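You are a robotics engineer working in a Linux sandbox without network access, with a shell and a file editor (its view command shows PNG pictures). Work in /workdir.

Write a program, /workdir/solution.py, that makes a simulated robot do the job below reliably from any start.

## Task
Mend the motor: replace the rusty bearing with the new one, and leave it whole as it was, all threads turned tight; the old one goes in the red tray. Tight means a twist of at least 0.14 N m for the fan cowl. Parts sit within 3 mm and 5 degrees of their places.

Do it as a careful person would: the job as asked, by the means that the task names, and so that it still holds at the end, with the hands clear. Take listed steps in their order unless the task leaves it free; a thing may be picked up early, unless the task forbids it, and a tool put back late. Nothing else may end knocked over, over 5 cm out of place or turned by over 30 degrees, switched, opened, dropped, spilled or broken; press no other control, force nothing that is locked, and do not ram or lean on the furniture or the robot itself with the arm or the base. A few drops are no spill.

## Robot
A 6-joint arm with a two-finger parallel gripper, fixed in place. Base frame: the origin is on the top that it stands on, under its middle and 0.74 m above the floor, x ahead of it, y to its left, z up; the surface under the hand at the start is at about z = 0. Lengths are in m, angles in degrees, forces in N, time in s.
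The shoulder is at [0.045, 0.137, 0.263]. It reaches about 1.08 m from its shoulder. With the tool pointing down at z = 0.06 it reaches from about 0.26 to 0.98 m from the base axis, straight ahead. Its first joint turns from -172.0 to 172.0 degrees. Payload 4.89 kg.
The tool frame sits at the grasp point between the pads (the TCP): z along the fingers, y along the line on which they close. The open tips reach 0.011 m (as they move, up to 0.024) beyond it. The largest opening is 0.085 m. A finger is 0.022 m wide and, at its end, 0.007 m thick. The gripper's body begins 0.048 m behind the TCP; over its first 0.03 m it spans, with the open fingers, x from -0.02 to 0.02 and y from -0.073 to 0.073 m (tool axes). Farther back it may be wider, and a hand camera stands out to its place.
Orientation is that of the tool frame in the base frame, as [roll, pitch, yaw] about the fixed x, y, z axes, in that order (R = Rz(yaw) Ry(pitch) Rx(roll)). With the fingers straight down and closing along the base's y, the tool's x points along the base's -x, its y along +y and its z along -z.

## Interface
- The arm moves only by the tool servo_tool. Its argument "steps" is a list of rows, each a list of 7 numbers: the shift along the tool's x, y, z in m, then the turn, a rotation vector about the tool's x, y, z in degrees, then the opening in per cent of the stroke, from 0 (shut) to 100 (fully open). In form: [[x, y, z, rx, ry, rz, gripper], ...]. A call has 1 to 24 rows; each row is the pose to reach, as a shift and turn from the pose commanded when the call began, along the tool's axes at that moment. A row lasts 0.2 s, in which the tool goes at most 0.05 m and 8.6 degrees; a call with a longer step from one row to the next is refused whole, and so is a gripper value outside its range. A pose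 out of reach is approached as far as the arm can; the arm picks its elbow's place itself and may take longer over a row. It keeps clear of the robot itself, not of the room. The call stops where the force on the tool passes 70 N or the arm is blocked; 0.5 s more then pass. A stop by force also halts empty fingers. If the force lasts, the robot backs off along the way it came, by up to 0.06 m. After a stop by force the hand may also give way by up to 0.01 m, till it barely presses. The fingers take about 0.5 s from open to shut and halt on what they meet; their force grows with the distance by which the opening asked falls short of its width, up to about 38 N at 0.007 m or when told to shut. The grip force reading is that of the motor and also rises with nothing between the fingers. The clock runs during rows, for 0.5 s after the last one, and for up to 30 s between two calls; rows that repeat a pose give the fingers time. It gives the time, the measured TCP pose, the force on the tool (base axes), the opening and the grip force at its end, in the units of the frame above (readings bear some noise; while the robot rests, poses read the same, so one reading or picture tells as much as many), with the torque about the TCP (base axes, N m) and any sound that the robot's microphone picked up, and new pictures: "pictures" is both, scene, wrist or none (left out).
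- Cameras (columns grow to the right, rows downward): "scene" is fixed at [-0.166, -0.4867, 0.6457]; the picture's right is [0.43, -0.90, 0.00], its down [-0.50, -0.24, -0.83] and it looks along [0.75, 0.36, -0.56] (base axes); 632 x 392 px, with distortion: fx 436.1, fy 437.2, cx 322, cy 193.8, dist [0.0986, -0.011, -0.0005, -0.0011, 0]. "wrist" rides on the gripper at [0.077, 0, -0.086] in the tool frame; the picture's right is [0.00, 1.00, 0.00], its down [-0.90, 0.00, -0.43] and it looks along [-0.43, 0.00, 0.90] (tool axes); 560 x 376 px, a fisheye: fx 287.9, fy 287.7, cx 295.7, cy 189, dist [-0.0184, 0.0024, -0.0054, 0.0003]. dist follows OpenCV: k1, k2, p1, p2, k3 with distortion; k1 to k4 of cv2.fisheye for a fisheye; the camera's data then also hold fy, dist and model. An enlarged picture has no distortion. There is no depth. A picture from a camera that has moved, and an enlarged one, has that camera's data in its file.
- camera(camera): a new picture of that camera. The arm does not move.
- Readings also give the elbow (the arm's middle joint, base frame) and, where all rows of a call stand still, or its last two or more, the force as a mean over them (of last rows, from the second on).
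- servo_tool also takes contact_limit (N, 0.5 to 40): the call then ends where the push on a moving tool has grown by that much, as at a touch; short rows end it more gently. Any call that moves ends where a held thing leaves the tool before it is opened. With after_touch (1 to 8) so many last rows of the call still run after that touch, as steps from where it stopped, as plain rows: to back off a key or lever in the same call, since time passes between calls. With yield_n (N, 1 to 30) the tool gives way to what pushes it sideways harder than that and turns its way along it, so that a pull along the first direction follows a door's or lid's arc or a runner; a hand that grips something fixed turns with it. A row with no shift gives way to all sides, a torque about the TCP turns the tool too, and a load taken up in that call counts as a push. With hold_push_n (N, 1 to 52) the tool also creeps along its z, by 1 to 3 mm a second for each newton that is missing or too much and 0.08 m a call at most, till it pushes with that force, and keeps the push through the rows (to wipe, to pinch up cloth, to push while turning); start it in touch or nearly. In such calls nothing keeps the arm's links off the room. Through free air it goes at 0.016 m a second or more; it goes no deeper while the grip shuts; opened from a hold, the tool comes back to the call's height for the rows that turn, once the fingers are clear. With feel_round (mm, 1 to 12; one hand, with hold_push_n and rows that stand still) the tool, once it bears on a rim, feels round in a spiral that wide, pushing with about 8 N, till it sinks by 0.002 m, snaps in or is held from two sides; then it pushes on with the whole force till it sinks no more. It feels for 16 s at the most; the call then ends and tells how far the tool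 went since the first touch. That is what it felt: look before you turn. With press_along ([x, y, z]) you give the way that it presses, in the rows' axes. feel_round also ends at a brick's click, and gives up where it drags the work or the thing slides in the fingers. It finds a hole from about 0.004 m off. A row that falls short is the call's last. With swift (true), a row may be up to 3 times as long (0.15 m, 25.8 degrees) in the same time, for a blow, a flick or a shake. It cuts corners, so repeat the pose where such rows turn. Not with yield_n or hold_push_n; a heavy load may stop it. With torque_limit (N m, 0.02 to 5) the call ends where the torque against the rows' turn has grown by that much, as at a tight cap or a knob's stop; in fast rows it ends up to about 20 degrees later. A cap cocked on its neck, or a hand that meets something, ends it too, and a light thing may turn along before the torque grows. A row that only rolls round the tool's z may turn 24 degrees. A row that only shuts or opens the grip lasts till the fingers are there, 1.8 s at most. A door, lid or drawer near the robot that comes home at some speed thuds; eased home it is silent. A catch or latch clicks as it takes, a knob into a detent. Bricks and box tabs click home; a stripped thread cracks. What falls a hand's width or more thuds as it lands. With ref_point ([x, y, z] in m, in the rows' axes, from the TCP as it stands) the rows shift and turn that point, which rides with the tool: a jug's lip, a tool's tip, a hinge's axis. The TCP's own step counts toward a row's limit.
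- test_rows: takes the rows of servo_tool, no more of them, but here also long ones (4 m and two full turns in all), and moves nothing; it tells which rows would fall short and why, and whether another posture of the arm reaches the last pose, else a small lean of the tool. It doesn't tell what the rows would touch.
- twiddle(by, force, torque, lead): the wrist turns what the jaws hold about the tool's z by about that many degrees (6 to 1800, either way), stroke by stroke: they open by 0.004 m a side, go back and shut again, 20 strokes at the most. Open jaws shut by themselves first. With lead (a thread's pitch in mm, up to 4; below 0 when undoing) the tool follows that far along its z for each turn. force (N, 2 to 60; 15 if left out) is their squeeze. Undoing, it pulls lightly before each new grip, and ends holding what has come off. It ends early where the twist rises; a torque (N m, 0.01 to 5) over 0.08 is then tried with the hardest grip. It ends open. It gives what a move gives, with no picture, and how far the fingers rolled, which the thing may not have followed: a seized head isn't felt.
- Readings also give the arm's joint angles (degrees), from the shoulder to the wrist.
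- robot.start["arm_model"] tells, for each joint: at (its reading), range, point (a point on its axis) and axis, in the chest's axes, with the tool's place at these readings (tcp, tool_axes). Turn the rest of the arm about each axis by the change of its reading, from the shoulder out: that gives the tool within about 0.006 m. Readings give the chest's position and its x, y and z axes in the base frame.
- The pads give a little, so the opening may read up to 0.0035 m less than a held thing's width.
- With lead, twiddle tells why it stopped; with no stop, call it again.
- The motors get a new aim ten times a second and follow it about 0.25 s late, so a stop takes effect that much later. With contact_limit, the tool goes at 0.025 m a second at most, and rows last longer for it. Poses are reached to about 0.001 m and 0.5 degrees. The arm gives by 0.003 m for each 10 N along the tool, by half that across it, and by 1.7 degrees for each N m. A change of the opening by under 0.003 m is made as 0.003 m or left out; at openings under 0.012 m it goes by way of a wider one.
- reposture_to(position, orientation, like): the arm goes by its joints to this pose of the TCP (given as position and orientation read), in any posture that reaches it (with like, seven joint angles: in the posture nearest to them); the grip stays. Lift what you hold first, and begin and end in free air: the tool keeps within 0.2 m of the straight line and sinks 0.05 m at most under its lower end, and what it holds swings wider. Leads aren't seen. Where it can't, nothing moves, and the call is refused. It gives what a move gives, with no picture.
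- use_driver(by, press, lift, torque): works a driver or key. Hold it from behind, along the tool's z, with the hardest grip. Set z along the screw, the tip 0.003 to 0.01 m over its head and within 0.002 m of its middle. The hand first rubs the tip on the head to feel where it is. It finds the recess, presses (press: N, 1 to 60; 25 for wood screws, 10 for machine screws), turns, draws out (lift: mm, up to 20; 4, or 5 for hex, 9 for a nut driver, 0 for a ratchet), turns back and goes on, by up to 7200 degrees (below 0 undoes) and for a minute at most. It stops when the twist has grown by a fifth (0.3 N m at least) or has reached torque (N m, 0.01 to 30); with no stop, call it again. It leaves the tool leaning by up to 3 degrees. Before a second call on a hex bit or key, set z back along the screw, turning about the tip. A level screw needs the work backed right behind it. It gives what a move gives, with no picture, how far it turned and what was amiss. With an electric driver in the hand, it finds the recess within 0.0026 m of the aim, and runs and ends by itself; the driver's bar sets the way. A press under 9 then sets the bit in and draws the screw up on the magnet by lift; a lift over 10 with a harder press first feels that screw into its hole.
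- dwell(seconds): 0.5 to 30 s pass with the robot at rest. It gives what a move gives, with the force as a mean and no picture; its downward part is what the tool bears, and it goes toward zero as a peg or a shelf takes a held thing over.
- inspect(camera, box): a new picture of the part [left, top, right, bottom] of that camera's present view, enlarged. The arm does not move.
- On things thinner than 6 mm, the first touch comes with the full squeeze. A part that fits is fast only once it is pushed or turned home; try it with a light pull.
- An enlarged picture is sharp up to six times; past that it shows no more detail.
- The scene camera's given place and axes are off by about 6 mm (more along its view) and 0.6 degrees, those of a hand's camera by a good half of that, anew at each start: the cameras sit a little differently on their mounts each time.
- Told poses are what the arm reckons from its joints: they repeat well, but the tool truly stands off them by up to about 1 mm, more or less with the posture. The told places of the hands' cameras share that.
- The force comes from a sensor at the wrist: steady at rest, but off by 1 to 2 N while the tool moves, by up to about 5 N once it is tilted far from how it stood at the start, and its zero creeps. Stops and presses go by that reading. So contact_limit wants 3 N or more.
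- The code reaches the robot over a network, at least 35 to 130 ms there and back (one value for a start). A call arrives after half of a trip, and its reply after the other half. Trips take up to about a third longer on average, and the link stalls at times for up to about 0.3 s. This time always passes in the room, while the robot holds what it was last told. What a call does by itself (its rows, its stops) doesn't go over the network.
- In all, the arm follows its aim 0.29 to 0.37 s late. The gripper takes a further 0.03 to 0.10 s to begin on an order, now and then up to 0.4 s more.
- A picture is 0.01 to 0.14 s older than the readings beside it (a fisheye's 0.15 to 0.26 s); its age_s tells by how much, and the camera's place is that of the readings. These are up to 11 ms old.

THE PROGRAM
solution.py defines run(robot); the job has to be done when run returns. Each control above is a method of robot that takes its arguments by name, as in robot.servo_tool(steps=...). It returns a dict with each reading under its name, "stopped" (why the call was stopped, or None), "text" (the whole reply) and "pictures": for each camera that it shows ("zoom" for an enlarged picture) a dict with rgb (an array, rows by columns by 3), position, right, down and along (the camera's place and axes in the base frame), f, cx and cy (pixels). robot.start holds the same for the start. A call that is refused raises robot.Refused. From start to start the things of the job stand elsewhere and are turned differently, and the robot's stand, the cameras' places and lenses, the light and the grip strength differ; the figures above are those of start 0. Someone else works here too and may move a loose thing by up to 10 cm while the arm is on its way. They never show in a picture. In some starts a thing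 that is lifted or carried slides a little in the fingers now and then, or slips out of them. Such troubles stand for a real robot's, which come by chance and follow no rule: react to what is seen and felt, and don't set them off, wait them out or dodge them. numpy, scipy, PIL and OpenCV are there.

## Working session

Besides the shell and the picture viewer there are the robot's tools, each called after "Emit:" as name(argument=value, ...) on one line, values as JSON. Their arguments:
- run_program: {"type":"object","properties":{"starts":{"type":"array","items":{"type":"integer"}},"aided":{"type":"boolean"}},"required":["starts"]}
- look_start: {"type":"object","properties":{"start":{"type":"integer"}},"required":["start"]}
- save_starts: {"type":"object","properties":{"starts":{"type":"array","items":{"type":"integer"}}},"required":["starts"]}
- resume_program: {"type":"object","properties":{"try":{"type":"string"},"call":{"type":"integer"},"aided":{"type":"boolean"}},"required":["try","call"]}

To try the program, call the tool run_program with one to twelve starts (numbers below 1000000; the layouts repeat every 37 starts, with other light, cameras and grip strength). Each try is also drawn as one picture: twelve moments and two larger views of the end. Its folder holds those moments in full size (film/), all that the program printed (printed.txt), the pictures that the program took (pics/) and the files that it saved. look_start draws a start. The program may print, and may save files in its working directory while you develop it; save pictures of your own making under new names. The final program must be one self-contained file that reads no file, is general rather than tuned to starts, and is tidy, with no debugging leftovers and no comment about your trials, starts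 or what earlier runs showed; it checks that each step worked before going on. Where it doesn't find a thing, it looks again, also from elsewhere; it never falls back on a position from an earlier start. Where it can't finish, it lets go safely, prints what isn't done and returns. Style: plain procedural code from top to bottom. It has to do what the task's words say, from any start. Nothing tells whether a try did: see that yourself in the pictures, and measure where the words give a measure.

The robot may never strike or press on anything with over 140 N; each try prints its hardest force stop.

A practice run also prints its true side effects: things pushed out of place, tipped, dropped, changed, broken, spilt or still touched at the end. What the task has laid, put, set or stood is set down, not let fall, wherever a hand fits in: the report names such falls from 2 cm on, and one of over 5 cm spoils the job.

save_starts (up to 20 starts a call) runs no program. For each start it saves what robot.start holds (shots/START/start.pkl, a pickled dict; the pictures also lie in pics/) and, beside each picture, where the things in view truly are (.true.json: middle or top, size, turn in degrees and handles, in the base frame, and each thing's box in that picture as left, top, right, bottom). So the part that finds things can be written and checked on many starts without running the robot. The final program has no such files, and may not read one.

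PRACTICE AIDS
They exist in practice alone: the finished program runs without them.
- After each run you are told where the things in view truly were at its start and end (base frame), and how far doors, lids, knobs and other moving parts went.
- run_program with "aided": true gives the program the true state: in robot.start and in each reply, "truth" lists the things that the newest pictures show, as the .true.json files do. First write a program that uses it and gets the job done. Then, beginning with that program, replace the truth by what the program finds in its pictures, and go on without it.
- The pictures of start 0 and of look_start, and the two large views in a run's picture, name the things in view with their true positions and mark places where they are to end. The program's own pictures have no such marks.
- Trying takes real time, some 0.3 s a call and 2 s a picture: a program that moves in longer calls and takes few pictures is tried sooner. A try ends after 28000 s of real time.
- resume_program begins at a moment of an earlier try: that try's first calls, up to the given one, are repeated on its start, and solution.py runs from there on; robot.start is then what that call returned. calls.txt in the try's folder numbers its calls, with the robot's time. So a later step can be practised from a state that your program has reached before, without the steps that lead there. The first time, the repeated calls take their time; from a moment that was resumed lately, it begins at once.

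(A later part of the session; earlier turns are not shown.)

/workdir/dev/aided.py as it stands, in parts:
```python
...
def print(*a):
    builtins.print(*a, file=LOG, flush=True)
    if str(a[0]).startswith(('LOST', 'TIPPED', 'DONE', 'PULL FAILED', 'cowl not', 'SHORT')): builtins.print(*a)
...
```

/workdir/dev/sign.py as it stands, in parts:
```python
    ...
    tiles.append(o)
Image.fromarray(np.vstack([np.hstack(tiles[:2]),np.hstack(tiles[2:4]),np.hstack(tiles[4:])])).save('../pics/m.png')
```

```bash
cd /workdir; for s in 011_start1 011_start4 011_start11 012_start2 012_start7 012_start9 012_start12 012_start13 012_start15; do f=runs/$s/log.txt; [ -f $f ] || f=runs/$s/printed.txt; echo == $s; grep -E "^\[twiddle|^\[twist|GAP cowl|true done fan cowl|true end fan cowl" $f | sed -e "s/, .joints allow[^]]*\].//; s/\"joints allow[^\"]*\"//; s/ F=\[[^]]*\]//" | cut -c1-330; done
```

```text
== 011_start1
[twiddle] t=96.4 p=[0.5503, -0.215, 0.1376] o=[-179.9, 0.5, -69.0] M=[-0.01, -0.06, -0.01] w=0.0559 gf=46.6 ['fingers rolled: -870.0', 'strokes: 6', 'stopped: it has come off its thread and is still held']
GAP cowl 0.0029
[twiddle] t=450.0 p=[0.5501, -0.2149, 0.129] o=[179.8, 0.7, 128.4] M=[-0.03, 0.01, 0.0] w=0.0696 gf=0.0 ['fingers rolled: 711.0', 'strokes: 7', 'stopped: the twist at the wrist rose to the torque asked for']
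[twist] t=452.8 p=[0.5501, -0.2149, 0.1293] o=[179.8, 0.7, 128.4] M=[0.02, -0.01, 0.25] w=0.0559 gf=46.4 []
[twist] t=454.1 p=[0.5501, -0.2149, 0.1293] o=[179.8, 0.7, 127.8] M=[0.01, 0.04, 0.25] w=0.0559 gf=46.4 []
[twist] t=455.6 p=[0.5501, -0.2149, 0.1293] o=[179.8, 0.7, 127.2] M=[0.05, 0.06, 0.23] w=0.0559 gf=46.4 []
[twist] t=456.9 p=[0.5501, -0.2149, 0.1293] o=[179.8, 0.7, 127.2] M=[0.04, 0.05, 0.23] w=0.0559 gf=46.3 []
[twist] t=458.4 p=[0.5501, -0.2149, 0.1293] o=[179.8, 0.7, 126.6] M=[0.02, 0.05, 0.24] w=0.0559 gf=46.9 []
[twist] t=459.8 p=[0.5501, -0.2149, 0.1293] o=[179.8, 0.7, 126.0] M=[0.0, 0.01, 0.22] w=0.0559 gf=46.8 []
   true done fan cowl [0.55, -0.215, 0.116] yaw 0.0 tilt 0 rel [ 0.0002 -0.0003 -0.0943]
== 011_start4
[twiddle] t=96.9 p=[0.2652, -0.6017, 0.1389] o=[-179.7, 1.2, -116.1] M=[0.01, -0.12, 0.01] w=0.0556 gf=39.5 ['fingers rolled: -870.0', 'strokes: 6', 'stopped: it has come off its thread and is still held']
GAP cowl 0.0028
[twiddle] t=442.2 p=[0.2663, -0.6002, 0.1301] o=[179.6, 0.4, 77.5] M=[-0.11, -0.01, -0.01] w=0.0695 gf=0.0 ['fingers rolled: 717.0', 'strokes: 7', 'stopped: the twist at the wrist rose to the torque asked for']
[twist] t=444.9 p=[0.2663, -0.6002, 0.1304] o=[179.6, 0.4, 77.5] M=[-0.13, -0.01, 0.24] w=0.0556 gf=39.4 []
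[twist] t=446.2 p=[0.2663, -0.6002, 0.1304] o=[179.6, 0.4, 76.9] M=[-0.06, -0.01, 0.22] w=0.0556 gf=39.8 []
[twist] t=447.4 p=[0.2663, -0.6002, 0.1304] o=[179.6, 0.4, 76.3] M=[-0.1, 0.02, 0.24] w=0.0556 gf=39.6 []
[twist] t=448.7 p=[0.2663, -0.6002, 0.1304] o=[179.6, 0.4, 75.7] M=[-0.07, 0.0, 0.25] w=0.0556 gf=39.4 []
[twist] t=450.0 p=[0.2664, -0.6002, 0.1304] o=[179.6, 0.4, 75.1] M=[-0.11, 0.0, 0.22] w=0.0556 gf=39.5 []
[twist] t=451.2 p=[0.2664, -0.6002, 0.1304] o=[179.6, 0.4, 74.5] M=[-0.07, -0.01, 0.27] w=0.0556 gf=39.4 []
   true done fan cowl [0.266, -0.601, 0.116] yaw 88.0 tilt 0 rel [ 0.     -0.001  -0.0939]
== 011_start11
[twiddle] t=96.9 p=[0.5494, -0.2847, 0.138] o=[179.9, 0.7, -75.5] M=[0.08, 0.15, -0.02] w=0.0561 gf=43.1 ['fingers rolled: -870.0', 'strokes: 6', 'stopped: it has come off its thread and is still held']
GAP cowl 0.0027
[twiddle] t=430.4 p=[0.5496, -0.2848, 0.1291] o=[-179.7, 0.4, 124.3] M=[0.06, 0.16, -0.01] w=0.0696 gf=0.0 ['fingers rolled: 711.0', 'strokes: 7', 'stopped: the twist at the wrist rose to the torque asked for']
[twist] t=433.7 p=[0.5496, -0.2849, 0.1294] o=[-179.8, 0.3, 124.2] M=[-0.01, 0.1, 0.23] w=0.0555 gf=43.1 []
[twist] t=435.0 p=[0.5496, -0.2849, 0.1294] o=[-179.7, 0.3, 123.6] M=[0.0, 0.12, 0.23] w=0.0555 gf=42.8 []
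[twist] t=436.3 p=[0.5497, -0.2849, 0.1294] o=[-179.7, 0.3, 123.6] M=[0.05, 0.14, 0.19] w=0.0555 gf=42.5 []
[twist] t=437.6 p=[0.5497, -0.2849, 0.1294] o=[-179.7, 0.3, 123.0] M=[-0.01, 0.09, 0.23] w=0.0555 gf=41.8 []
[twist] t=438.9 p=[0.5497, -0.2849, 0.1294] o=[-179.7, 0.3, 122.4] M=[0.04, 0.12, 0.24] w=0.0555 gf=42.9 []
[twist] t=440.2 p=[0.5497, -0.2849, 0.1294] o=[-179.7, 0.3, 121.8] M=[0.04, 0.06, 0.23] w=0.0555 gf=42.4 []
   true done fan cowl [0.55, -0.285, 0.116] yaw -179.0 tilt 0 rel [ 0.0006 -0.0001 -0.0941]
== 012_start2
[twiddle] t=97.9 p=[0.5504, -0.1149, 0.1384] o=[-179.8, 0.5, -58.2] M=[-0.05, -0.06, -0.01] w=0.056 gf=43.3 ['fingers rolled: -870.0', 'strokes: 6', 'stopped: it has come off its thread and is still held']
GAP cowl 0.0025
[twiddle] t=457.5 p=[0.5497, -0.1148, 0.1275] o=[179.7, 0.3, 138.0] M=[0.03, -0.04, 0.0] w=0.0696 gf=0.1 ['fingers rolled: 714.0', 'strokes: 7', 'stopped: the twist at the wrist rose to the torque asked for']
[twist] t=460.8 p=[0.5498, -0.1148, 0.1278] o=[179.7, 0.3, 137.9] M=[0.02, 0.01, 0.25] w=0.056 gf=43.9 []
[twist] t=462.1 p=[0.5498, -0.1148, 0.1277] o=[179.7, 0.3, 137.3] M=[0.06, -0.04, 0.25] w=0.056 gf=43.5 []
[twist] t=463.5 p=[0.5498, -0.1148, 0.1277] o=[179.7, 0.3, 136.7] M=[0.03, -0.04, 0.23] w=0.056 gf=43.6 []
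[twist] t=464.8 p=[0.5498, -0.1148, 0.1277] o=[179.7, 0.4, 136.1] M=[0.02, -0.06, 0.24] w=0.056 gf=43.8 []
[twist] t=466.1 p=[0.5497, -0.1148, 0.1277] o=[179.7, 0.4, 135.6] M=[0.02, -0.02, 0.24] w=0.056 gf=44.2 []
[twist] t=467.5 p=[0.5497, -0.1148, 0.1277] o=[179.7, 0.4, 135.5] M=[-0.02, -0.03, 0.22] w=0.056 gf=43.2 []
   true done fan cowl [0.55, -0.115, 0.116] yaw -1.0 tilt 0 rel [ 0.0003 -0.0002 -0.0941]
== 012_start7
[twiddle] t=97.2 p=[0.1646, -0.5999, 0.137] o=[180.0, 0.2, -125.6] M=[0.02, 0.03, 0.0] w=0.056 gf=46.5 ['fingers rolled: -870.0', 'strokes: 6', 'stopped: it has come off its thread and is still held']
GAP cowl 0.0031
[twiddle] t=440.6 p=[0.1646, -0.6005, 0.1291] o=[-180.0, 0.3, 74.9] M=[0.07, -0.05, 0.0] w=0.0696 gf=0.1 ['fingers rolled: 712.0', 'strokes: 7', 'stopped: the twist at the wrist rose to the torque asked for']
[twist] t=443.8 p=[0.1646, -0.6005, 0.1294] o=[180.0, 0.3, 74.8] M=[0.05, -0.01, 0.25] w=0.056 gf=46.6 []
[twist] t=445.1 p=[0.1646, -0.6005, 0.1294] o=[180.0, 0.3, 74.2] M=[0.02, -0.04, 0.24] w=0.056 gf=46.4 []
[twist] t=446.4 p=[0.1646, -0.6005, 0.1294] o=[-180.0, 0.3, 73.7] M=[-0.03, -0.07, 0.25] w=0.056 gf=46.2 []
[twist] t=447.7 p=[0.1646, -0.6005, 0.1293] o=[-180.0, 0.3, 73.1] M=[0.05, -0.06, 0.25] w=0.056 gf=46.2 []
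[twist] t=449.0 p=[0.1646, -0.6005, 0.1293] o=[-180.0, 0.3, 73.1] M=[0.07, -0.07, 0.24] w=0.056 gf=46.7 []
[twist] t=450.3 p=[0.1646, -0.6005, 0.1293] o=[-180.0, 0.3, 72.5] M=[0.04, -0.05, 0.24] w=0.056 gf=46.6 []
   true done fan cowl [0.165, -0.6, 0.116] yaw 90.0 tilt 0 rel [ 0.0004  0.0003 -0.0941]
== 012_start9
[twiddle] t=97.8 p=[0.5998, -0.164, 0.1378] o=[-179.9, 0.9, -62.3] M=[0.01, -0.11, -0.02] w=0.0557 gf=45.4 ['fingers rolled: -870.0', 'strokes: 6', 'stopped: it has come off its thread and is still held']
GAP cowl 0.0034
[twiddle] t=470.1 p=[0.5999, -0.1644, 0.1294] o=[179.9, 0.4, 136.4] M=[-0.04, -0.04, -0.03] w=0.0696 gf=0.0 ['fingers rolled: 711.0', 'strokes: 7', 'stopped: the twist at the wrist rose to the torque asked for']
[twist] t=472.8 p=[0.5999, -0.1644, 0.1297] o=[179.9, 0.4, 136.3] M=[0.01, -0.03, 0.23] w=0.0559 gf=45.3 []
[twist] t=474.2 p=[0.5999, -0.1644, 0.1297] o=[179.9, 0.4, 135.8] M=[-0.06, -0.01, 0.23] w=0.0559 gf=45.7 []
[twist] t=475.6 p=[0.5999, -0.1644, 0.1297] o=[179.9, 0.4, 135.2] M=[-0.08, 0.01, 0.23] w=0.0559 gf=45.4 []
[twist] t=477.0 p=[0.5999, -0.1644, 0.1297] o=[179.9, 0.4, 134.6] M=[-0.06, -0.05, 0.22] w=0.0559 gf=45.3 []
[twist] t=478.4 p=[0.5999, -0.1644, 0.1297] o=[179.9, 0.4, 134.6] M=[-0.02, -0.06, 0.22] w=0.0559 gf=45.7 []
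[twist] t=479.8 p=[0.5999, -0.1644, 0.1297] o=[179.9, 0.4, 134.0] M=[-0.1, -0.07, 0.23] w=0.0559 gf=45.3 []
   true done fan cowl [0.6, -0.165, 0.116] yaw 0.0 tilt 0 rel [ 0.0006 -0.0011 -0.094 ]
== 012_start12
[twiddle] t=93.8 p=[0.5501, -0.115, 0.1375] o=[179.8, 0.4, -58.4] M=[-0.06, -0.06, -0.01] w=0.0559 gf=45.0 ['fingers rolled: -870.0', 'strokes: 6', 'stopped: it has come off its thread and is still held']
GAP cowl 0.0181
GAP cowl 0.0027
[twiddle] t=456.2 p=[0.5497, -0.115, 0.1316] o=[-179.9, 0.8, 121.7] M=[0.11, 0.0, 0.0] w=0.0695 gf=0.0 ['fingers rolled: 720.0', 'strokes: 7', 'stopped: the twist at the wrist rose to the torque asked for']
[twist] t=458.9 p=[0.5498, -0.115, 0.1318] o=[-179.9, 0.8, 121.6] M=[0.08, -0.02, 0.25] w=0.0559 gf=45.4 []
[twist] t=460.2 p=[0.5498, -0.115, 0.1318] o=[-179.9, 0.9, 121.0] M=[0.05, -0.01, 0.22] w=0.0559 gf=45.6 []
[twist] t=461.5 p=[0.5497, -0.115, 0.1318] o=[-179.9, 0.9, 120.4] M=[-0.04, -0.01, 0.25] w=0.0559 gf=46.1 []
[twist] t=462.8 p=[0.5497, -0.115, 0.1318] o=[-179.9, 0.9, 120.4] M=[-0.02, 0.0, 0.23] w=0.0559 gf=45.6 []
[twist] t=464.1 p=[0.5497, -0.115, 0.1318] o=[-179.9, 0.9, 119.7] M=[0.01, -0.06, 0.26] w=0.0559 gf=45.1 []
[twist] t=465.5 p=[0.5497, -0.115, 0.1318] o=[-179.9, 0.9, 119.1] M=[0.04, -0.05, 0.24] w=0.0559 gf=45.3 []
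   true done fan cowl [0.55, -0.115, 0.116] yaw -15.0 tilt 0 rel [ 0.0004 -0.0003 -0.0943]
== 012_start13
[twiddle] t=97.8 p=[0.4994, -0.2157, 0.1381] o=[179.4, -0.1, -71.3] M=[-0.02, 0.01, -0.01] w=0.0555 gf=49.0 ['fingers rolled: -870.0', 'strokes: 6', 'stopped: it has come off its thread and is still held']
GAP cowl 0.0028
[twiddle] t=449.8 p=[0.4994, -0.2156, 0.1284] o=[-179.9, 0.6, 128.5] M=[0.02, -0.05, -0.01] w=0.0696 gf=0.0 ['fingers rolled: 710.0', 'strokes: 7', 'stopped: the twist at the wrist rose to the torque asked for']
[twist] t=453.1 p=[0.4994, -0.2156, 0.1287] o=[-179.9, 0.7, 128.4] M=[0.04, -0.05, 0.25] w=0.0559 gf=49.5 []
[twist] t=454.4 p=[0.4994, -0.2156, 0.1287] o=[-179.9, 0.7, 127.8] M=[-0.04, -0.13, 0.24] w=0.0559 gf=49.3 []
[twist] t=455.7 p=[0.4994, -0.2156, 0.1287] o=[-179.9, 0.7, 127.3] M=[0.02, -0.12, 0.22] w=0.0559 gf=49.5 []
[twist] t=457.1 p=[0.4994, -0.2156, 0.1287] o=[-179.9, 0.7, 126.7] M=[0.03, -0.05, 0.24] w=0.0559 gf=50.0 []
[twist] t=458.4 p=[0.4994, -0.2156, 0.1287] o=[-179.9, 0.7, 126.7] M=[0.0, -0.03, 0.22] w=0.0559 gf=49.9 []
[twist] t=459.7 p=[0.4994, -0.2156, 0.1287] o=[-179.9, 0.7, 126.1] M=[0.01, -0.07, 0.23] w=0.0559 gf=49.7 []
   true done fan cowl [0.5, -0.215, 0.116] yaw 0.0 tilt 0 rel [ 0.0006  0.0007 -0.094 ]
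== 012_start15
[twiddle] t=96.0 p=[0.5497, -0.2842, 0.1384] o=[179.9, 0.5, -75.3] M=[-0.01, 0.05, 0.01] w=0.0561 gf=45.5 ['fingers rolled: -870.0', 'strokes: 6', 'stopped: it has come off its thread and is still held']
GAP cowl 0.0032
[twiddle] t=448.7 p=[0.5499, -0.2854, 0.1297] o=[179.8, 0.6, 119.9] M=[0.0, 0.02, 0.0] w=0.0698 gf=0.0 ['fingers rolled: 716.0', 'strokes: 7', 'stopped: the twist at the wrist rose to the torque asked for']
[twist] t=451.3 p=[0.55, -0.2854, 0.1301] o=[179.8, 0.6, 119.8] M=[-0.02, 0.0, 0.24] w=0.0561 gf=45.3 []
[twist] t=452.6 p=[0.55, -0.2854, 0.1301] o=[179.9, 0.6, 119.2] M=[0.0, 0.0, 0.24] w=0.0561 gf=44.8 []
[twist] t=453.9 p=[0.55, -0.2854, 0.1301] o=[179.9, 0.6, 119.2] M=[-0.02, 0.04, 0.24] w=0.0561 gf=45.6 []
[twist] t=455.2 p=[0.55, -0.2854, 0.1301] o=[179.9, 0.6, 118.6] M=[-0.01, -0.04, 0.26] w=0.0561 gf=45.7 []
[twist] t=456.5 p=[0.55, -0.2854, 0.1301] o=[179.9, 0.6, 118.0] M=[0.02, -0.02, 0.25] w=0.0561 gf=45.6 []
[twist] t=457.8 p=[0.55, -0.2854, 0.1301] o=[179.9, 0.6, 117.4] M=[0.01, -0.05, 0.26] w=0.0561 gf=45.5 []
   true done fan cowl [0.55, -0.285, 0.116] yaw 180.0 tilt 0 rel [ 0.0005 -0.0001 -0.0948]
```

```bash
cd /workdir; for s in runs/011_* runs/012_*; do f=$s/log.txt; [ -f $f ] || f=$s/printed.txt; echo == $s; grep -E "^PULL|_pulled |^SNAP|^HOME|^GAP" $f | cut -c1-140 | sed 's/true //; s/\[[^]]*\] yaw/yaw/' | tr '\n' ';' | sed 's/  */ /g'; echo; done
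```

```text
== runs/011_start1
 cowl_pulled rear end shield yaw 0.0 tilt 0 rel [ 0.0003 -0.0001 -0.0867]; cowl_pulled fan cowl yaw 150.0 tilt 0 rel [ 0.0003 -0.0001 -0.0127];PULL fan peak 15.2 grip 46.6; fan_pulled motor fan yaw 0.0 tilt 0 rel [ 0.0001 0. -0.0165];PULL shield peak 18.7 grip 46.8; shield_pulled rear end shield yaw 0.0 tilt 2 rel [-0.0007 -0.0001 -0.0122];PULL old peak 19.1 grip 46.1; old_pulled rusty bearing yaw 0.0 tilt 0 rel [ 0.0005 -0.0002 -0.021 ];GAP new 0.0144;GAP new 0.0122;HOME new [0.106, 0.115] 0;GAP shield 0.0017;SNAP shield 22.3 23.4;HOME shield [0.096, 0.119] 0;GAP fan 0.0012;SNAP fan 22.8 23.5;HOME fan [0.122, 0.136] 0;GAP cowl 0.0029;
== runs/011_start11
 cowl_pulled rear end shield yaw -180.0 tilt 0 rel [ 0.0007 -0.0004 -0.0867]; cowl_pulled fan cowl yaw -30.0 tilt 0 rel [ 0.0007 -0.0004 -0.0127];PULL fan peak 18.5 grip 42.9; fan_pulled motor fan yaw -180.0 tilt 0 rel [-0.0005 0.0003 -0.0165];PULL shield peak 18.3 grip 42.7; shield_pulled rear end shield yaw -180.0 tilt 4 rel [-0.0012 0.0012 -0.0121];PULL old peak 13.4 grip 42.6; old_pulled rusty bearing yaw -180.0 tilt 0 rel [ 0.0002 -0.0001 -0.0197];GAP new 0.0122;GAP new 0.0108;HOME new [0.106, 0.115] 0;GAP shield 0.0012;SNAP shield 22.4 23.0;HOME shield [0.096, 0.119] 0;GAP fan 0.0015;SNAP fan 38.0 37.4;HOME fan [0.122, 0.136] 0;GAP cowl 0.0027;
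== runs/011_start14
 cowl_pulled rear end shield yaw -45.0 tilt 0 rel [-0.0001 0.0005 -0.0871]; cowl_pulled fan cowl yaw 104.0 tilt 0 rel [ 0.0009 0.0005 -0.0141];PULL fan peak 22.2 grip 37.9; fan_pulled motor fan yaw -44.0 tilt 0 rel [ 0.0005 -0.0001 -0.0172];PULL shield peak 15.8 grip 37.3; shield_pulled rear end shield yaw -45.0 tilt 2 rel [-0.0003 0.0009 -0.0116];PULL old peak 19.5 grip 37.7; old_pulled rusty bearing yaw -45.0 tilt 0 rel [-0.0002 0.0005 -0.0199];GAP new 0.0141;GAP new 0.0117;HOME new [0.106, 0.115] 0;GAP shield 0.0051;GAP shield 0.0015;SNAP shield 23.7 24.9;HOME shield [0.096, 0.119] 0;GAP fan 0.0015;SNAP fan 33.2 36.8;HOME fan [0.122, 0.136] 0;GAP cowl 0.0027;
== runs/011_start4
 cowl_pulled rear end shield yaw 90.0 tilt 0 rel [ 0.0011 0.0005 -0.0871]; cowl_pulled fan cowl yaw -121.0 tilt 0 rel [ 0.0001 0.0005 -0.0151];PULL fan peak 15.0 grip 39.7; fan_pulled motor fan yaw 90.0 tilt 0 rel [ 0.0001 0. -0.0169];PULL shield peak 19.4 grip 39.4; shield_pulled rear end shield yaw 90.0 tilt 1 rel [-0.0001 0.001 -0.0121];PULL old peak 25.2 grip 39.9; old_pulled rusty bearing yaw 90.0 tilt 0 rel [-0.0005 0.0003 -0.0207];GAP new 0.013;GAP new 0.0113;HOME new [0.106, 0.115] 0;GAP shield 0.0099;GAP shield 0.0015;SNAP shield 31.6 35.5;HOME shield [0.096, 0.119] 0;GAP fan 0.0151;GAP fan 0.0017;SNAP fan 15.2 18.2;HOME fan [0.122, 0.136] 0;GAP cowl 0.0028;
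== runs/012_start10
 cowl_pulled rear end shield yaw 0.0 tilt 0 rel [-0.0003 -0.001 -0.087 ]; cowl_pulled fan cowl yaw 149.0 tilt 0 rel [-0.0003 -0.001 -0.014 ];PULL fan peak 22.2 grip 44.9; fan_pulled motor fan yaw 0.0 tilt 0 rel [-0.0005 -0.0004 -0.0166];PULL shield peak 19.9 grip 44.6; shield_pulled rear end shield yaw -2.0 tilt 1 rel [-0.0002 -0.0013 -0.0138];PULL old peak 53.4 grip 44.5; old_pulled rusty bearing yaw 5.0 tilt 3 rel [ 0.0002 -0.0013 -0.0313];PULL FAILED old;
== runs/012_start12
 cowl_pulled rear end shield yaw 0.0 tilt 0 rel [-0.0001 0. -0.0867]; cowl_pulled fan cowl yaw 149.0 tilt 0 rel [-0.0001 0. -0.0127];PULL fan peak 11.3 grip 45.3; fan_pulled motor fan yaw 0.0 tilt 0 rel [-0.0003 0.0003 -0.0175];PULL shield peak 14.5 grip 45.6; shield_pulled rear end shield yaw 0.0 tilt 2 rel [ 0.0002 0.0001 -0.0119];PULL old peak 22.1 grip 45.7; old_pulled rusty bearing yaw 0.0 tilt 0 rel [ 0.0003 0. -0.0201];GAP new 0.0133;GAP new 0.0099;HOME new [0.106, 0.115] 0;GAP shield 0.0016;SNAP shield 25.8 29.0;HOME shield [0.096, 0.119] 0;GAP fan 0.0138;GAP fan 0.0013;SNAP fan 18.6 22.3;HOME fan [0.122, 0.136] 0;GAP cowl 0.0181;GAP cowl 0.0027;
== runs/012_start13
 cowl_pulled rear end shield yaw 0.0 tilt 0 rel [ 0.001 0.0005 -0.087 ]; cowl_pulled fan cowl yaw 150.0 tilt 0 rel [ 0.001 0.0005 -0.013 ];PULL fan peak 15.9 grip 49.9; fan_pulled motor fan yaw 0.0 tilt 0 rel [-0.0003 0.0011 -0.0166];PULL shield peak 15.6 grip 49.3; shield_pulled rear end shield yaw 0.0 tilt 1 rel [ 0.0003 0.0011 -0.012 ];PULL old peak 19.1 grip 49.7; old_pulled rusty bearing yaw 0.0 tilt 0 rel [ 0.0001 0.0009 -0.0205];GAP new 0.0137;GAP new 0.0093;HOME new [0.106, 0.115] 0;GAP shield 0.0109;GAP shield 0.0048;SNAP shield 26.7 29.1;HOME shield [0.096, 0.119] 0;GAP fan 0.0148;GAP fan 0.0006;HOME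 fan [0.122, 0.136] 0;GAP cowl 0.0028;
== runs/012_start14
 cowl_pulled rear end shield yaw -45.0 tilt 0 rel [-0.0002 -0.0003 -0.0867]; cowl_pulled fan cowl yaw 104.0 tilt 0 rel [-0.0002 -0.0003 -0.0137];PULL fan peak 21.1 grip 37.0; fan_pulled motor fan yaw -44.0 tilt 0 rel [-0.0001 0.0005 -0.0159];PULL shield peak 16.0 grip 37.6; shield_pulled rear end shield yaw -45.0 tilt 2 rel [-0.0002 0. -0.0117];PULL old peak 20.0 grip 38.1; old_pulled rusty bearing yaw -45.0 tilt 0 rel [ 0.0001 0. -0.0205];
== runs/012_start15
 cowl_pulled rear end shield yaw -180.0 tilt 0 rel [ 0.0005 -0.001 -0.0872]; cowl_pulled fan cowl yaw -30.0 tilt 2 rel [ 0.0005 0. -0.0172];PULL fan peak 22.2 grip 45.9; fan_pulled motor fan yaw 180.0 tilt 0 rel [-0.0001 0.0002 -0.0174];PULL shield peak 18.3 grip 45.7; shield_pulled rear end shield yaw -180.0 tilt 2 rel [-0.0001 0.0008 -0.0121];PULL old peak 19.5 grip 45.8; old_pulled rusty bearing yaw -180.0 tilt 0 rel [ 0.0004 -0.0001 -0.0205];GAP new 0.0142;GAP new 0.011;HOME new [0.106, 0.115] 0;GAP shield 0.0095;GAP shield 0.0011;SNAP shield 27.4 30.6;HOME shield [0.096, 0.119] 0;GAP fan 0.0014;SNAP fan 31.4 34.7;HOME fan [0.122, 0.136] 0;GAP cowl 0.0032;
== runs/012_start2
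 cowl_pulled rear end shield yaw 0.0 tilt 0 rel [ 0.0003 -0.0004 -0.0871]; cowl_pulled fan cowl yaw 150.0 tilt 0 rel [ 0.0003 -0.0004 -0.0141];PULL fan peak 15.5 grip 43.7; fan_pulled motor fan yaw 0.0 tilt 0 rel [-0.0002 0. -0.0165];PULL shield peak 15.3 grip 43.1; shield_pulled rear end shield yaw 0.0 tilt 2 rel [ 0.0001 -0.0003 -0.0119];PULL old peak 10.7 grip 43.5; old_pulled rusty bearing yaw 0.0 tilt 0 rel [ 0. -0.0005 -0.0201];GAP new 0.0145;GAP new 0.0124;HOME new [0.106, 0.115] 0;GAP shield 0.0016;SNAP shield 17.7 21.2;HOME shield [0.096, 0.119] 0;GAP fan 0.0014;SNAP fan 18.5 21.7;HOME fan [0.122, 0.136] 0;GAP cowl 0.0025;
== runs/012_start3
 cowl_pulled rear end shield yaw 0.0 tilt 0 rel [-0.0007 -0.0007 -0.0873]; cowl_pulled fan cowl yaw 149.0 tilt 0 rel [-0.0007 -0.0007 -0.0133];PULL fan peak 15.4 grip 47.4; fan_pulled motor fan yaw 0.0 tilt 0 rel [-0.0004 0.0001 -0.0168];PULL shield peak 12.3 grip 47.8; shield_pulled rear end shield yaw 0.0 tilt 2 rel [-0.001 0.0007 -0.0115];PULL old peak 18.4 grip 48.4; old_pulled rusty bearing yaw 0.0 tilt 0 rel [-0.0002 -0.0005 -0.0196];GAP new 0.0148;GAP new 0.0127;HOME new [0.106, 0.115] 0;GAP shield 0.0008;SNAP shield 19.4 22.7;HOME shield [0.096, 0.119] 0;GAP fan 0.0134;GAP fan 0.0013;SNAP fan 25.3 25.9;
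== runs/012_start5

== runs/012_start6
 cowl_pulled rear end shield yaw -45.0 tilt 0 rel [-0.0001 -0.0005 -0.087 ]; cowl_pulled fan cowl yaw 104.0 tilt 0 rel [-0.0001 -0.0005 -0.013 ];PULL fan peak 22.2 grip 36.4; fan_pulled motor fan yaw -46.0 tilt 0 rel [-0.0002 0.0004 -0.0166];PULL shield peak 19.0 grip 36.6; shield_pulled rear end shield yaw -45.0 tilt 1 rel [-0.0004 0.0005 -0.0119];PULL old peak 23.0 grip 36.9; old_pulled rusty bearing yaw -45.0 tilt 0 rel [-0.0002 0.0002 -0.0203];GAP new 0.0148;GAP new 0.0125;HOME new [0.106, 0.115] 0;GAP shield 0.0095;GAP shield 0.001;SNAP shield 25.6 28.5;
== runs/012_start7
 cowl_pulled rear end shield yaw 90.0 tilt 0 rel [ 0.0002 -0.0004 -0.0869]; cowl_pulled fan cowl yaw -120.0 tilt 0 rel [ 0.0002 -0.0004 -0.0129];PULL fan peak 15.1 grip 46.2; fan_pulled motor fan yaw 90.0 tilt 0 rel [ 0.0006 -0.0002 -0.0171];PULL shield peak 15.5 grip 46.3; shield_pulled rear end shield yaw 90.0 tilt 2 rel [ 0.0006 0.0007 -0.0118];PULL old peak 19.3 grip 46.7; old_pulled rusty bearing yaw 90.0 tilt 0 rel [-0.0001 -0.0002 -0.0211];GAP new 0.0142;GAP new 0.0131;HOME new [0.106, 0.115] 0;GAP shield 0.0012;SNAP shield 23.4 26.1;HOME shield [0.096, 0.119] 0;GAP fan 0.0017;SNAP fan 21.3 21.7;HOME fan [0.122, 0.136] 0;GAP cowl 0.0031;
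== runs/012_start8
 cowl_pulled rear end shield yaw 0.0 tilt 0 rel [-0.0001 -0.0008 -0.0868]; cowl_pulled fan cowl yaw 150.0 tilt 0 rel [-0.0001 -0.0008 -0.0138];PULL fan peak 24.3 grip 41.5; fan_pulled motor fan yaw 0.0 tilt 1 rel [-0.0009 -0.0003 -0.017 ];PULL shield peak 11.0 grip 41.7; shield_pulled rear end shield yaw 0.0 tilt 0 rel [-0.0001 -0.0007 -0.012 ];PULL old peak 16.0 grip 41.9; old_pulled rusty bearing yaw 0.0 tilt 0 rel [-0.0007 0. -0.0204];GAP new 0.0148;GAP new 0.0123;HOME new [0.106, 0.115] 1;GAP shield 0.0115;GAP shield 0.0019;SNAP shield 18.6 21.5;HOME shield [0.096, 0.119] 0;GAP fan 0.0147;GAP fan 0.0017;SNAP fan 35.1 39.8;
== runs/012_start9
 cowl_pulled rear end shield yaw 0.0 tilt 0 rel [ 0.0001 -0.0012 -0.0874]; cowl_pulled fan cowl yaw 149.0 tilt 0 rel [ 0.0001 -0.0012 -0.0134];PULL fan peak 21.0 grip 45.4; fan_pulled motor fan yaw 0.0 tilt 0 rel [-0.0012 -0.0004 -0.0159];PULL shield peak 20.7 grip 45.2; shield_pulled rear end shield yaw 0.0 tilt 2 rel [-0.0012 0.0004 -0.0117];PULL old peak 21.6 grip 46.0; old_pulled rusty bearing yaw 0.0 tilt 0 rel [-0.0007 -0.0002 -0.0209];GAP new 0.0137;GAP new 0.0114;HOME new [0.106, 0.115] 0;GAP shield 0.0017;SNAP shield 32.4 34.3;HOME shield [0.096, 0.119] 0;GAP fan 0.0145;GAP fan 0.0019;SNAP fan 37.6 36.6;HOME fan [0.122, 0.136] 0;GAP cowl 0.0034;
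```

```bash
cd /workdir; cat > dev/pk.py <<'E'
import sys, pickle, glob, numpy as np
from PIL import Image, ImageDraw
out, cols, size, *files = sys.argv[1:]
cols=int(cols); size=int(size)
ims=[]
for f in files:
    im=Image.fromarray(pickle.load(open(f,'rb'))['rgb']); k=size/max(im.size); ims.append(im.resize((int(im.size[0]*k),int(im.size[1]*k)),Image.LANCZOS))
W=max(i.size[0] for i in ims); H=max(i.size[1] for i in ims)
o=Image.new('RGB',(W*cols,H*((len(ims)+cols-1)//cols)))
for k,(m,f) in enumerate(zip(ims,files)):
    o.paste(m,((k%cols)*W,(k//cols)*H)); ImageDraw.Draw(o).text(((k%cols)*W+3,(k//cols)*H+3),'/'.join(f.split('/')[-2:]).replace('.pkl',''),fill=(255,255,0))
o.save(out)
E
ls runs/012_start9/*.pkl | xargs -n1 basename | tr '\n' ' '; python dev/pk.py pics/m.png 6 300 $(for n in cal cowl_look cowl_inhand fan_seated fan_look fan_inhand shield_seated shield_look shield_inhand old_seated old_pulled old_parked new_look new_inhand new_loose new_home shield_loose fan_loose; do ls runs/012_start9/*_$n.pkl | head -1; done)
```

```text
01_high.pkl 02_scene.pkl 03_high.pkl 04_high.pkl 05_high.pkl 06_cal.pkl 07_cal.pkl 08_cal.pkl 09_cowl_gripped.pkl 10_cowl_pulled.pkl 11_cowl_carried.pkl 12_cowl_parked.pkl 13_fan_seated.pkl 14_fan_gripped.pkl 15_fan_pulled.pkl 16_fan_carried.pkl 17_fan_parked.pkl 18_shield_seated.pkl 19_shield_gripped.pkl 20_shield_pulled.pkl 21_shield_carried.pkl 22_shield_parked.pkl 23_old_seated.pkl 24_old_gripped.pkl 25_old_pulled.pkl 26_old_carried.pkl 27_old_parked.pkl 28_new_over.pkl 29_new_look.pkl 30_new_inhand.pkl 31_new_loose.pkl 32_new_home.pkl 33_shield_over.pkl 34_shield_look.pkl 35_shield_inhand.pkl 36_shield_loose.pkl 37_shield_home.pkl 38_fan_over.pkl 39_fan_look.pkl 40_fan_inhand.pkl 41_fan_loose.pkl 42_fan_home.pkl 43_cowl_over.pkl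 44_cowl_look.pkl 45_cowl_inhand.pkl 46_done.pkl 47_end.pkl 
```

View /workdir/pics/m.png

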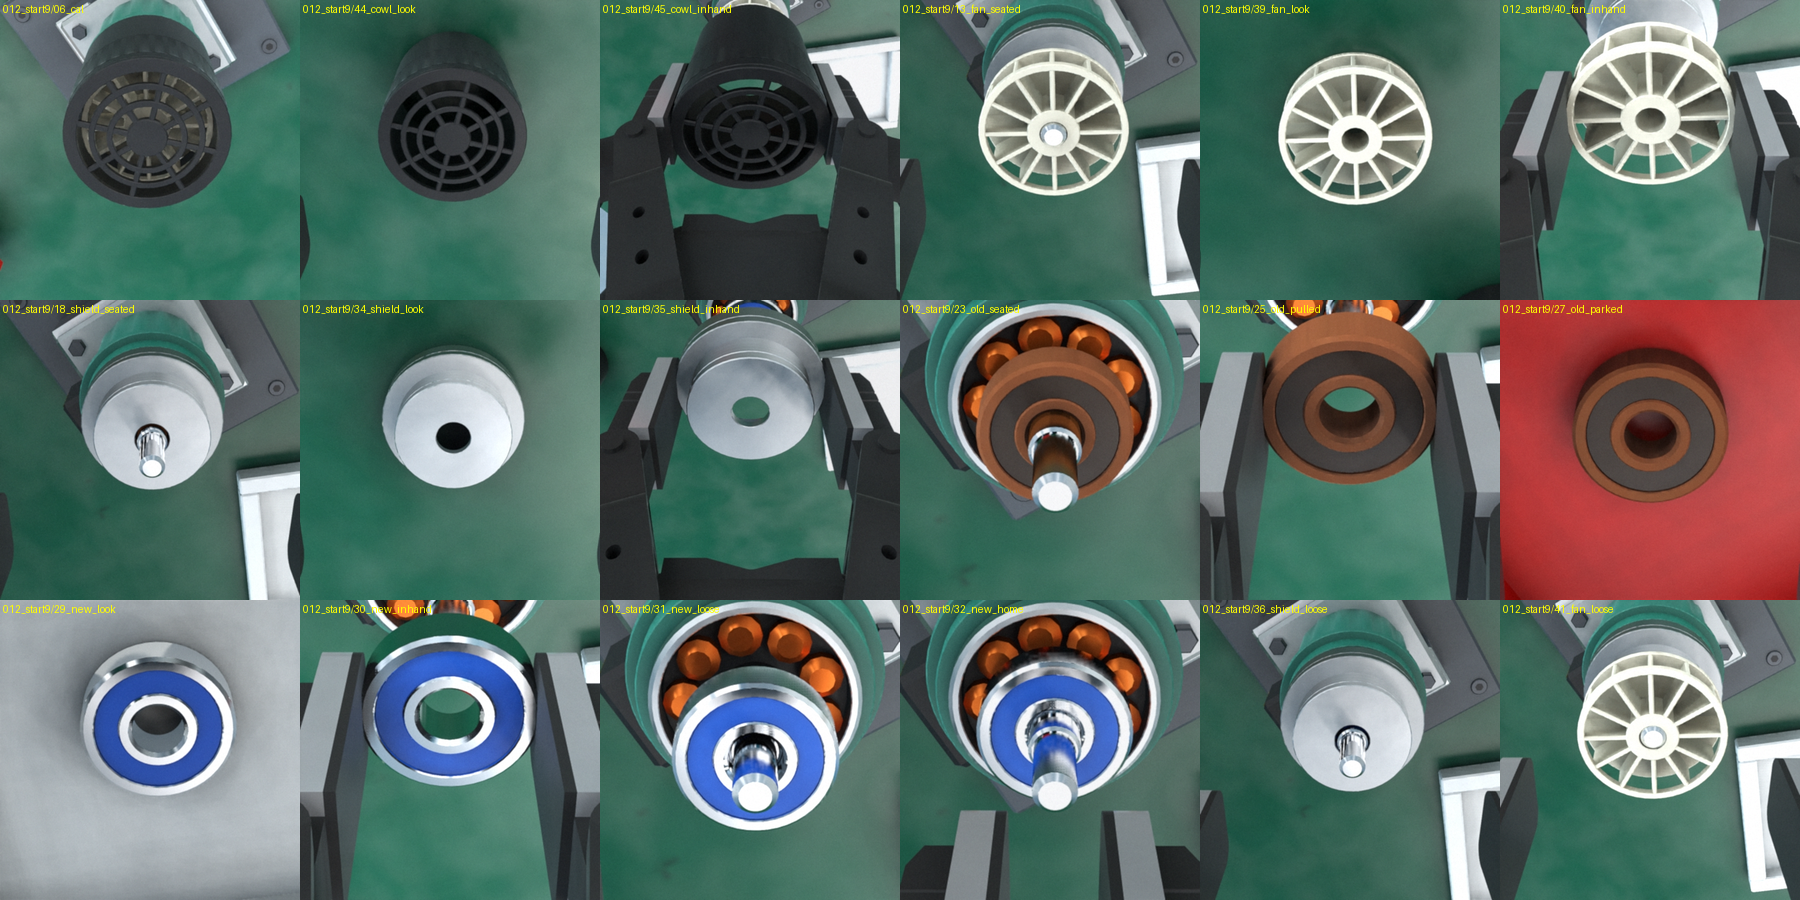

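```bash
cd /workdir; python - <<'E'
import pickle, numpy as np
from scipy.spatial.transform import Rotation as Rot
np.set_printoptions(precision=3,suppress=True,linewidth=200)
for i in range(20):
    s=pickle.load(open(f'shots/{i}/start.pkl','rb'))
    w=s['pictures']['wrist']; c=s['pictures']['scene']; R=Rot.from_euler('xyz',s['orientation'],degrees=True).inv()
    print(i, R.apply(w['position']-np.array(s['position'])), R.apply(w['along']), w['f'], w['rgb'].shape, w['model'], c['f'], c['rgb'].shape, c['model'], type(w['position']).__name__)
print(s.keys()); print(w.keys())
z=pickle.load(open('runs/012_start9/06_cal.pkl','rb')); print({k:(v if k not in('rgb','truth') else None) for k,v in z.items()})
E
```

```text
0 [ 0.077  0.    -0.085] [-0.431 -0.     0.902] 287.9 (376, 560, 3) fisheye 436.1 (392, 632, 3) radial ndarray
1 [ 0.077 -0.    -0.085] [-0.43   0.001  0.903] 287.9 (376, 560, 3) fisheye 447.2 (392, 632, 3) radial ndarray
2 [ 0.077  0.    -0.086] [-0.431  0.     0.902] 287.9 (376, 560, 3) fisheye 519.3 (392, 632, 3) radial ndarray
3 [ 0.077  0.    -0.086] [-0.43  -0.001  0.903] 287.9 (376, 560, 3) fisheye 510.6 (392, 632, 3) radial ndarray
4 [ 0.077 -0.    -0.085] [-0.429 -0.     0.903] 287.9 (376, 560, 3) fisheye 434.4 (392, 632, 3) radial ndarray
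5 [ 0.077  0.    -0.085] [-0.431  0.     0.902] 287.9 (376, 560, 3) fisheye 520.3 (392, 632, 3) radial ndarray
6 [ 0.077 -0.    -0.085] [-0.431  0.001  0.902] 287.9 (376, 560, 3) fisheye 520.3 (392, 632, 3) radial ndarray
7 [ 0.077  0.    -0.086] [-0.431  0.     0.903] 287.9 (376, 560, 3) fisheye 464.8 (392, 632, 3) radial ndarray
8 [ 0.077 -0.    -0.085] [-0.431 -0.     0.902] 287.9 (376, 560, 3) fisheye 520.3 (392, 632, 3) radial ndarray
9 [ 0.077 -0.    -0.085] [-0.431  0.001  0.902] 287.9 (376, 560, 3) fisheye 419.3 (392, 632, 3) radial ndarray
10 [ 0.077 -0.    -0.085] [-0.43  -0.     0.903] 287.9 (376, 560, 3) fisheye 478.7 (392, 632, 3) radial ndarray
11 [ 0.077  0.    -0.085] [-0.431  0.     0.903] 287.9 (376, 560, 3) fisheye 422.5 (392, 632, 3) radial ndarray
12 [ 0.077 -0.    -0.086] [-0.429  0.001  0.903] 287.9 (376, 560, 3) fisheye 520.3 (392, 632, 3) radial ndarray
13 [ 0.076 -0.    -0.085] [-0.43   0.001  0.903] 287.9 (376, 560, 3) fisheye 520.3 (392, 632, 3) radial ndarray
14 [ 0.077  0.    -0.086] [-0.429  0.     0.903] 287.9 (376, 560, 3) fisheye 520.3 (392, 632, 3) radial ndarray
15 [ 0.077 -0.    -0.085] [-0.431  0.001  0.902] 287.9 (376, 560, 3) fisheye 520.3 (392, 632, 3) radial ndarray
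16 [ 0.077  0.    -0.085] [-0.429  0.001  0.903] 287.9 (376, 560, 3) fisheye 462.5 (392, 632, 3) radial ndarray
17 [ 0.077  0.    -0.085] [-0.43  -0.     0.903] 287.9 (376, 560, 3) fisheye 442.8 (392, 632, 3) radial ndarray
18 [ 0.077  0.    -0.085] [-0.431 -0.001  0.902] 287.9 (376, 560, 3) fisheye 435.6 (392, 632, 3) radial ndarray
19 [ 0.077  0.    -0.085] [-0.43  -0.001  0.903] 287.9 (376, 560, 3) fisheye 453.6 (392, 632, 3) radial ndarray
dict_keys(['stopped', 'text', 'time_s', 'position', 'orientation', 'wrist_force', 'moment', 'grip_width', 'grasp_force', 'joint angles', 'elbow', 'chest position', 'chest axes', 'pictures', 'arm_model'])
dict_keys(['position', 'right', 'down', 'along', 'f', 'cx', 'cy', 'fy', 'dist', 'model', 'age_s', 'rgb'])
{'position': array([ 0.64 , -0.1  ,  0.286]), 'right': array([ 0.847, -0.531, -0.001]), 'down': array([-0.48 , -0.766,  0.427]), 'along': array([-0.227, -0.362, -0.904]), 'f': 940.0, 'cx': 278.7, 'cy': 224.6, 'age_s': 0.244, 'rgb': None, 'tcp': array([ 0.6  , -0.165,  0.201]), 'ori': [180.0, -0.1, 57.9], 'truth': None, 'w': 0.0852}
```

Emit:
save_starts(starts=[37,38,39,40,41,42,43,44,45,46,47,48,49,50,51,52,53,54,55,56])

```text
shots/37: start.pkl, pics/000_scene.true.json, pics/000_wrist.true.json
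shots/38: start.pkl, pics/000_scene.true.json, pics/000_wrist.true.json
shots/39: start.pkl, pics/000_scene.true.json, pics/000_wrist.true.json
shots/40: start.pkl, pics/000_scene.true.json, pics/000_wrist.true.json
shots/41: start.pkl, pics/000_scene.true.json, pics/000_wrist.true.json
shots/42: start.pkl, pics/000_scene.true.json, pics/000_wrist.true.json
shots/43: start.pkl, pics/000_scene.true.json, pics/000_wrist.true.json
shots/44: start.pkl, pics/000_scene.true.json, pics/000_wrist.true.json
shots/45: start.pkl, pics/000_scene.true.json, pics/000_wrist.true.json
shots/46: start.pkl, pics/000_scene.true.json, pics/000_wrist.true.json
shots/47: start.pkl, pics/000_scene.true.json, pics/000_wrist.true.json
shots/48: start.pkl, pics/000_scene.true.json, pics/000_wrist.true.json
shots/49: start.pkl, pics/000_scene.true.json, pics/000_wrist.true.json
shots/50: start.pkl, pics/000_scene.true.json, pics/000_wrist.true.json
shots/51: start.pkl, pics/000_scene.true.json, pics/000_wrist.true.json
shots/52: start.pkl, pics/000_scene.true.json, pics/000_wrist.true.json
shots/53: start.pkl, pics/000_scene.true.json, pics/000_wrist.true.json
shots/54: start.pkl, pics/000_scene.true.json, pics/000_wrist.true.json
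shots/55: start.pkl, pics/000_scene.true.json, pics/000_wrist.true.json
shots/56: start.pkl, pics/000_scene.true.json, pics/000_wrist.true.json
```

```bash
cd /workdir/dev; cat > vision.py <<'E'
import cv2
import numpy as np
from scipy.optimize import least_squares
from scipy.spatial.transform import Rotation

RINGS = {
    "cowl": (0.028, 0.0237, 0.0067),
    "fan": (0.023, 0.021, 0.0082, 0.0041),
    "shield": (0.0195, 0.006),
    "old": (0.0128, 0.0077),
    "new": (0.0128, 0.0077),
}

def project(pic, points):
    local = (np.asarray(points, float) - pic["position"]) @ np.array([pic["right"], pic["down"], pic["along"]]).T
    depth = np.maximum(local[..., 2], 1e-6)
    x, y = local[..., 0] / depth, local[..., 1] / depth
    radius = np.maximum(np.hypot(x, y), 1e-9)
    if pic.get("model") == "fisheye":
        angle = np.arctan(radius)
        scale = angle * np.polyval([*pic["dist"][::-1], 1], angle**2) / radius
        x, y, limit = x * scale, y * scale, 1.9
    else:
        k1, k2, p1, p2, k3 = pic.get("dist", [0] * 5)
        r2 = radius**2
        scale = np.polyval([k3, k2, k1, 1], r2)
        x, y, limit = (x * scale + 2 * p1 * x * y + p2 * (r2 + 2 * x * x), y * scale + p1 * (r2 + 2 * y * y) + 2 * p2 * x * y, 1.5)
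    pixels = np.stack([pic["cx"] + pic["f"] * x, pic["cy"] + pic.get("fy", pic["f"]) * y], -1)
    return np.where((radius < limit)[..., None], pixels, -9.0)

def colours(pic, points):
    pixels = project(pic, points).astype(np.float32)
    flat = pixels.reshape(len(pixels), -1, 2)
    rgb = cv2.remap(pic["rgb"].astype(np.float32), flat, None, cv2.INTER_LINEAR, borderValue=(np.nan,) * 3)
    return rgb.reshape(*pixels.shape[:-1], 3)

def level_grid(centre, span, pitch):
    count = int(span / pitch)
    ticks = np.arange(-count, count + 1) * pitch
    x, y = np.meshgrid(ticks, ticks, indexing="ij")
    return np.stack([x, y, np.zeros_like(x)], -1) + centre

def circle(radius, count=72):
    angles = np.linspace(0, 2 * np.pi, count, endpoint=False)
    return radius * np.stack([np.cos(angles), np.sin(angles), np.zeros(count)], -1)

def ring_scores(pic, radii, centre, span, pitch):
    grid = level_grid(centre, span + max(radii), pitch)
    view = cv2.GaussianBlur(np.log(colours(pic, grid) + 12), (5, 5), 0.9)
    slope = np.nan_to_num(np.gradient(view, axis=0) + 1j * np.gradient(view, axis=1))
    edges = (slope**2).sum(-1) / ((np.abs(slope) ** 2).sum(-1) + 0.006)
    offsets = level_grid(np.zeros(3), max(radii) + 2 * pitch, pitch)
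    offsets = offsets[..., 0] + 1j * offsets[..., 1]
    kernel = np.zeros_like(offsets)
    for radius in radii:
        band = np.clip(1 - np.abs(np.abs(offsets) - radius) / pitch, 0, 1)
        kernel += band / band.sum() / len(radii) * np.exp(2j * np.angle(offsets))
    scores = cv2.filter2D(edges.real, -1, kernel.real) + cv2.filter2D(edges.imag, -1, kernel.imag)
    inside = np.abs(grid - centre).max(-1) <= span
    return np.where(inside, scores, 0), grid

def fit_rings(pic, radii, centre, free_height=False):
    unit = circle(1.0)
    spokes = np.tile(unit, (len(radii), 1))
    sizes = np.repeat(radii, len(unit))
    pose = np.array([*centre, 0, 0])
    firmness = np.array([0, 0, 0.05 if free_height else 50, 0.002, 0.002])
    start = pose.copy()

    def place(pose, points):
        return pose[:3] + Rotation.from_rotvec([*pose[3:], 0]).apply(points.reshape(-1, 3)).reshape(points.shape)

    for window in (0.0012, 0.0008, 0.0005):
        shifts = np.arange(-window - 0.0002, window + 0.00021, 0.00005)
        lines = place(pose, spokes[:, None] * (sizes[:, None] + shifts)[..., None])
        profile = cv2.GaussianBlur(np.log(colours(pic, lines) + 12), (9, 1), 2)
        contrast = np.nan_to_num(np.linalg.norm(profile[:, 8:] - profile[:, :-8], axis=-1))
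        best = contrast.argmax(1)
        sharp = (contrast.max(1) > 0.06) & (best > 0) & (best < contrast.shape[1] - 1)
        rays = lines[np.arange(len(lines)), best + 4][sharp] - pic["position"]

        def misfit(pose):
            normal = Rotation.from_rotvec([*pose[3:], 0]).apply([0, 0, 1])
            hits = pic["position"] + rays * ((pose[:3] - pic["position"]) @ normal / (rays @ normal))[:, None]
            return np.r_[np.linalg.norm(hits - pose[:3], axis=1) - sizes[sharp], (pose - start) * firmness]

        pose = least_squares(misfit, pose, loss="cauchy", f_scale=0.00015, x_scale=[1e-3] * 3 + [0.03] * 2).x
    share = (np.abs(misfit(pose)[:-5]) < 0.00025).sum() / len(sizes)
    return pose[:3], np.degrees(np.hypot(*pose[3:])), share
E
cat > data.py <<'E'
import glob, pickle, numpy as np, os
NAMES={'cowl':('fan cowl',0.056),'fan':('motor fan',0.014),'shield':('rear end shield',0.023),'old':('rusty bearing',0.009),'new':('new bearing',0.009)}
def load(pattern):
    for f in sorted(glob.glob('/workdir/runs/'+pattern)):
        n=os.path.basename(f)[3:-4]
        part=n.split('_')[0]
        if n=='cal': part='cowl'
        if part not in NAMES: continue
        p=pickle.load(open(f,'rb'))
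        t=[x for x in (p['truth'] or []) if x['name']==NAMES[part][0]]
        if not t: continue
        top=np.array(t[0]['centre'],float); top[2]+=NAMES[part][1]/2
        if t[0]['tilt']==0: top[2]=t[0]['foot_top_z'][1]
        yield f.split('/')[-2],n,part,p,top,t[0]['tilt']
E
cat > t1.py <<'E'
from vision import *; from data import *
import matplotlib; matplotlib.use('Agg'); import matplotlib.pyplot as plt
fig,ax=plt.subplots(5,1,figsize=(16,12))
for a,part in zip(ax,RINGS):
    acc=[]
    for run,n,pt,p,top,tilt in load('01[12]_*/*_'+{'cowl':'cowl_look','fan':'fan_look','shield':'shield_look','old':'old_parked','new':'new_look'}[part]+'.pkl'):
        s,g=ring_scores(p,RINGS[part],top,0.008,0.0004); c=g.reshape(-1,3)[s.argmax()]
        c,tl,sh=fit_rings(p,RINGS[part],c)
        rs=np.arange(0.002,0.031,0.00005)
        prof=np.log(colours(p,c+circle(1.0,180)[:,None]*rs[None,:,None])+12)
        d=np.nanmedian(np.linalg.norm(prof[:,4:]-prof[:,:-4],axis=-1),0)
        a.plot(rs[2:-2]*1000,d,lw=0.5); acc.append(d)
        print(run,n,round(s.max(),2),((c-top)*1000).round(1),round(tl,1),round(sh,2))
    m=np.mean(acc,0); a.plot(rs[2:-2]*1000,m,'k'); a.set_title(part); a.set_xticks(range(2,31)); a.grid()
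    from scipy.signal import find_peaks
    print(part,(rs[2:-2][find_peaks(m,prominence=0.03)[0]]*1000).round(2))
plt.tight_layout(); plt.savefig('../pics/m.png',dpi=80)
E
python t1.py
```

```text
Traceback (most recent call last):
  File "/workdir/dev/t1.py", line 2, in <module>
    import matplotlib; matplotlib.use('Agg'); import matplotlib.pyplot as plt
    ^^^^^^^^^^^^^^^^^
ModuleNotFoundError: No module named 'matplotlib'
```

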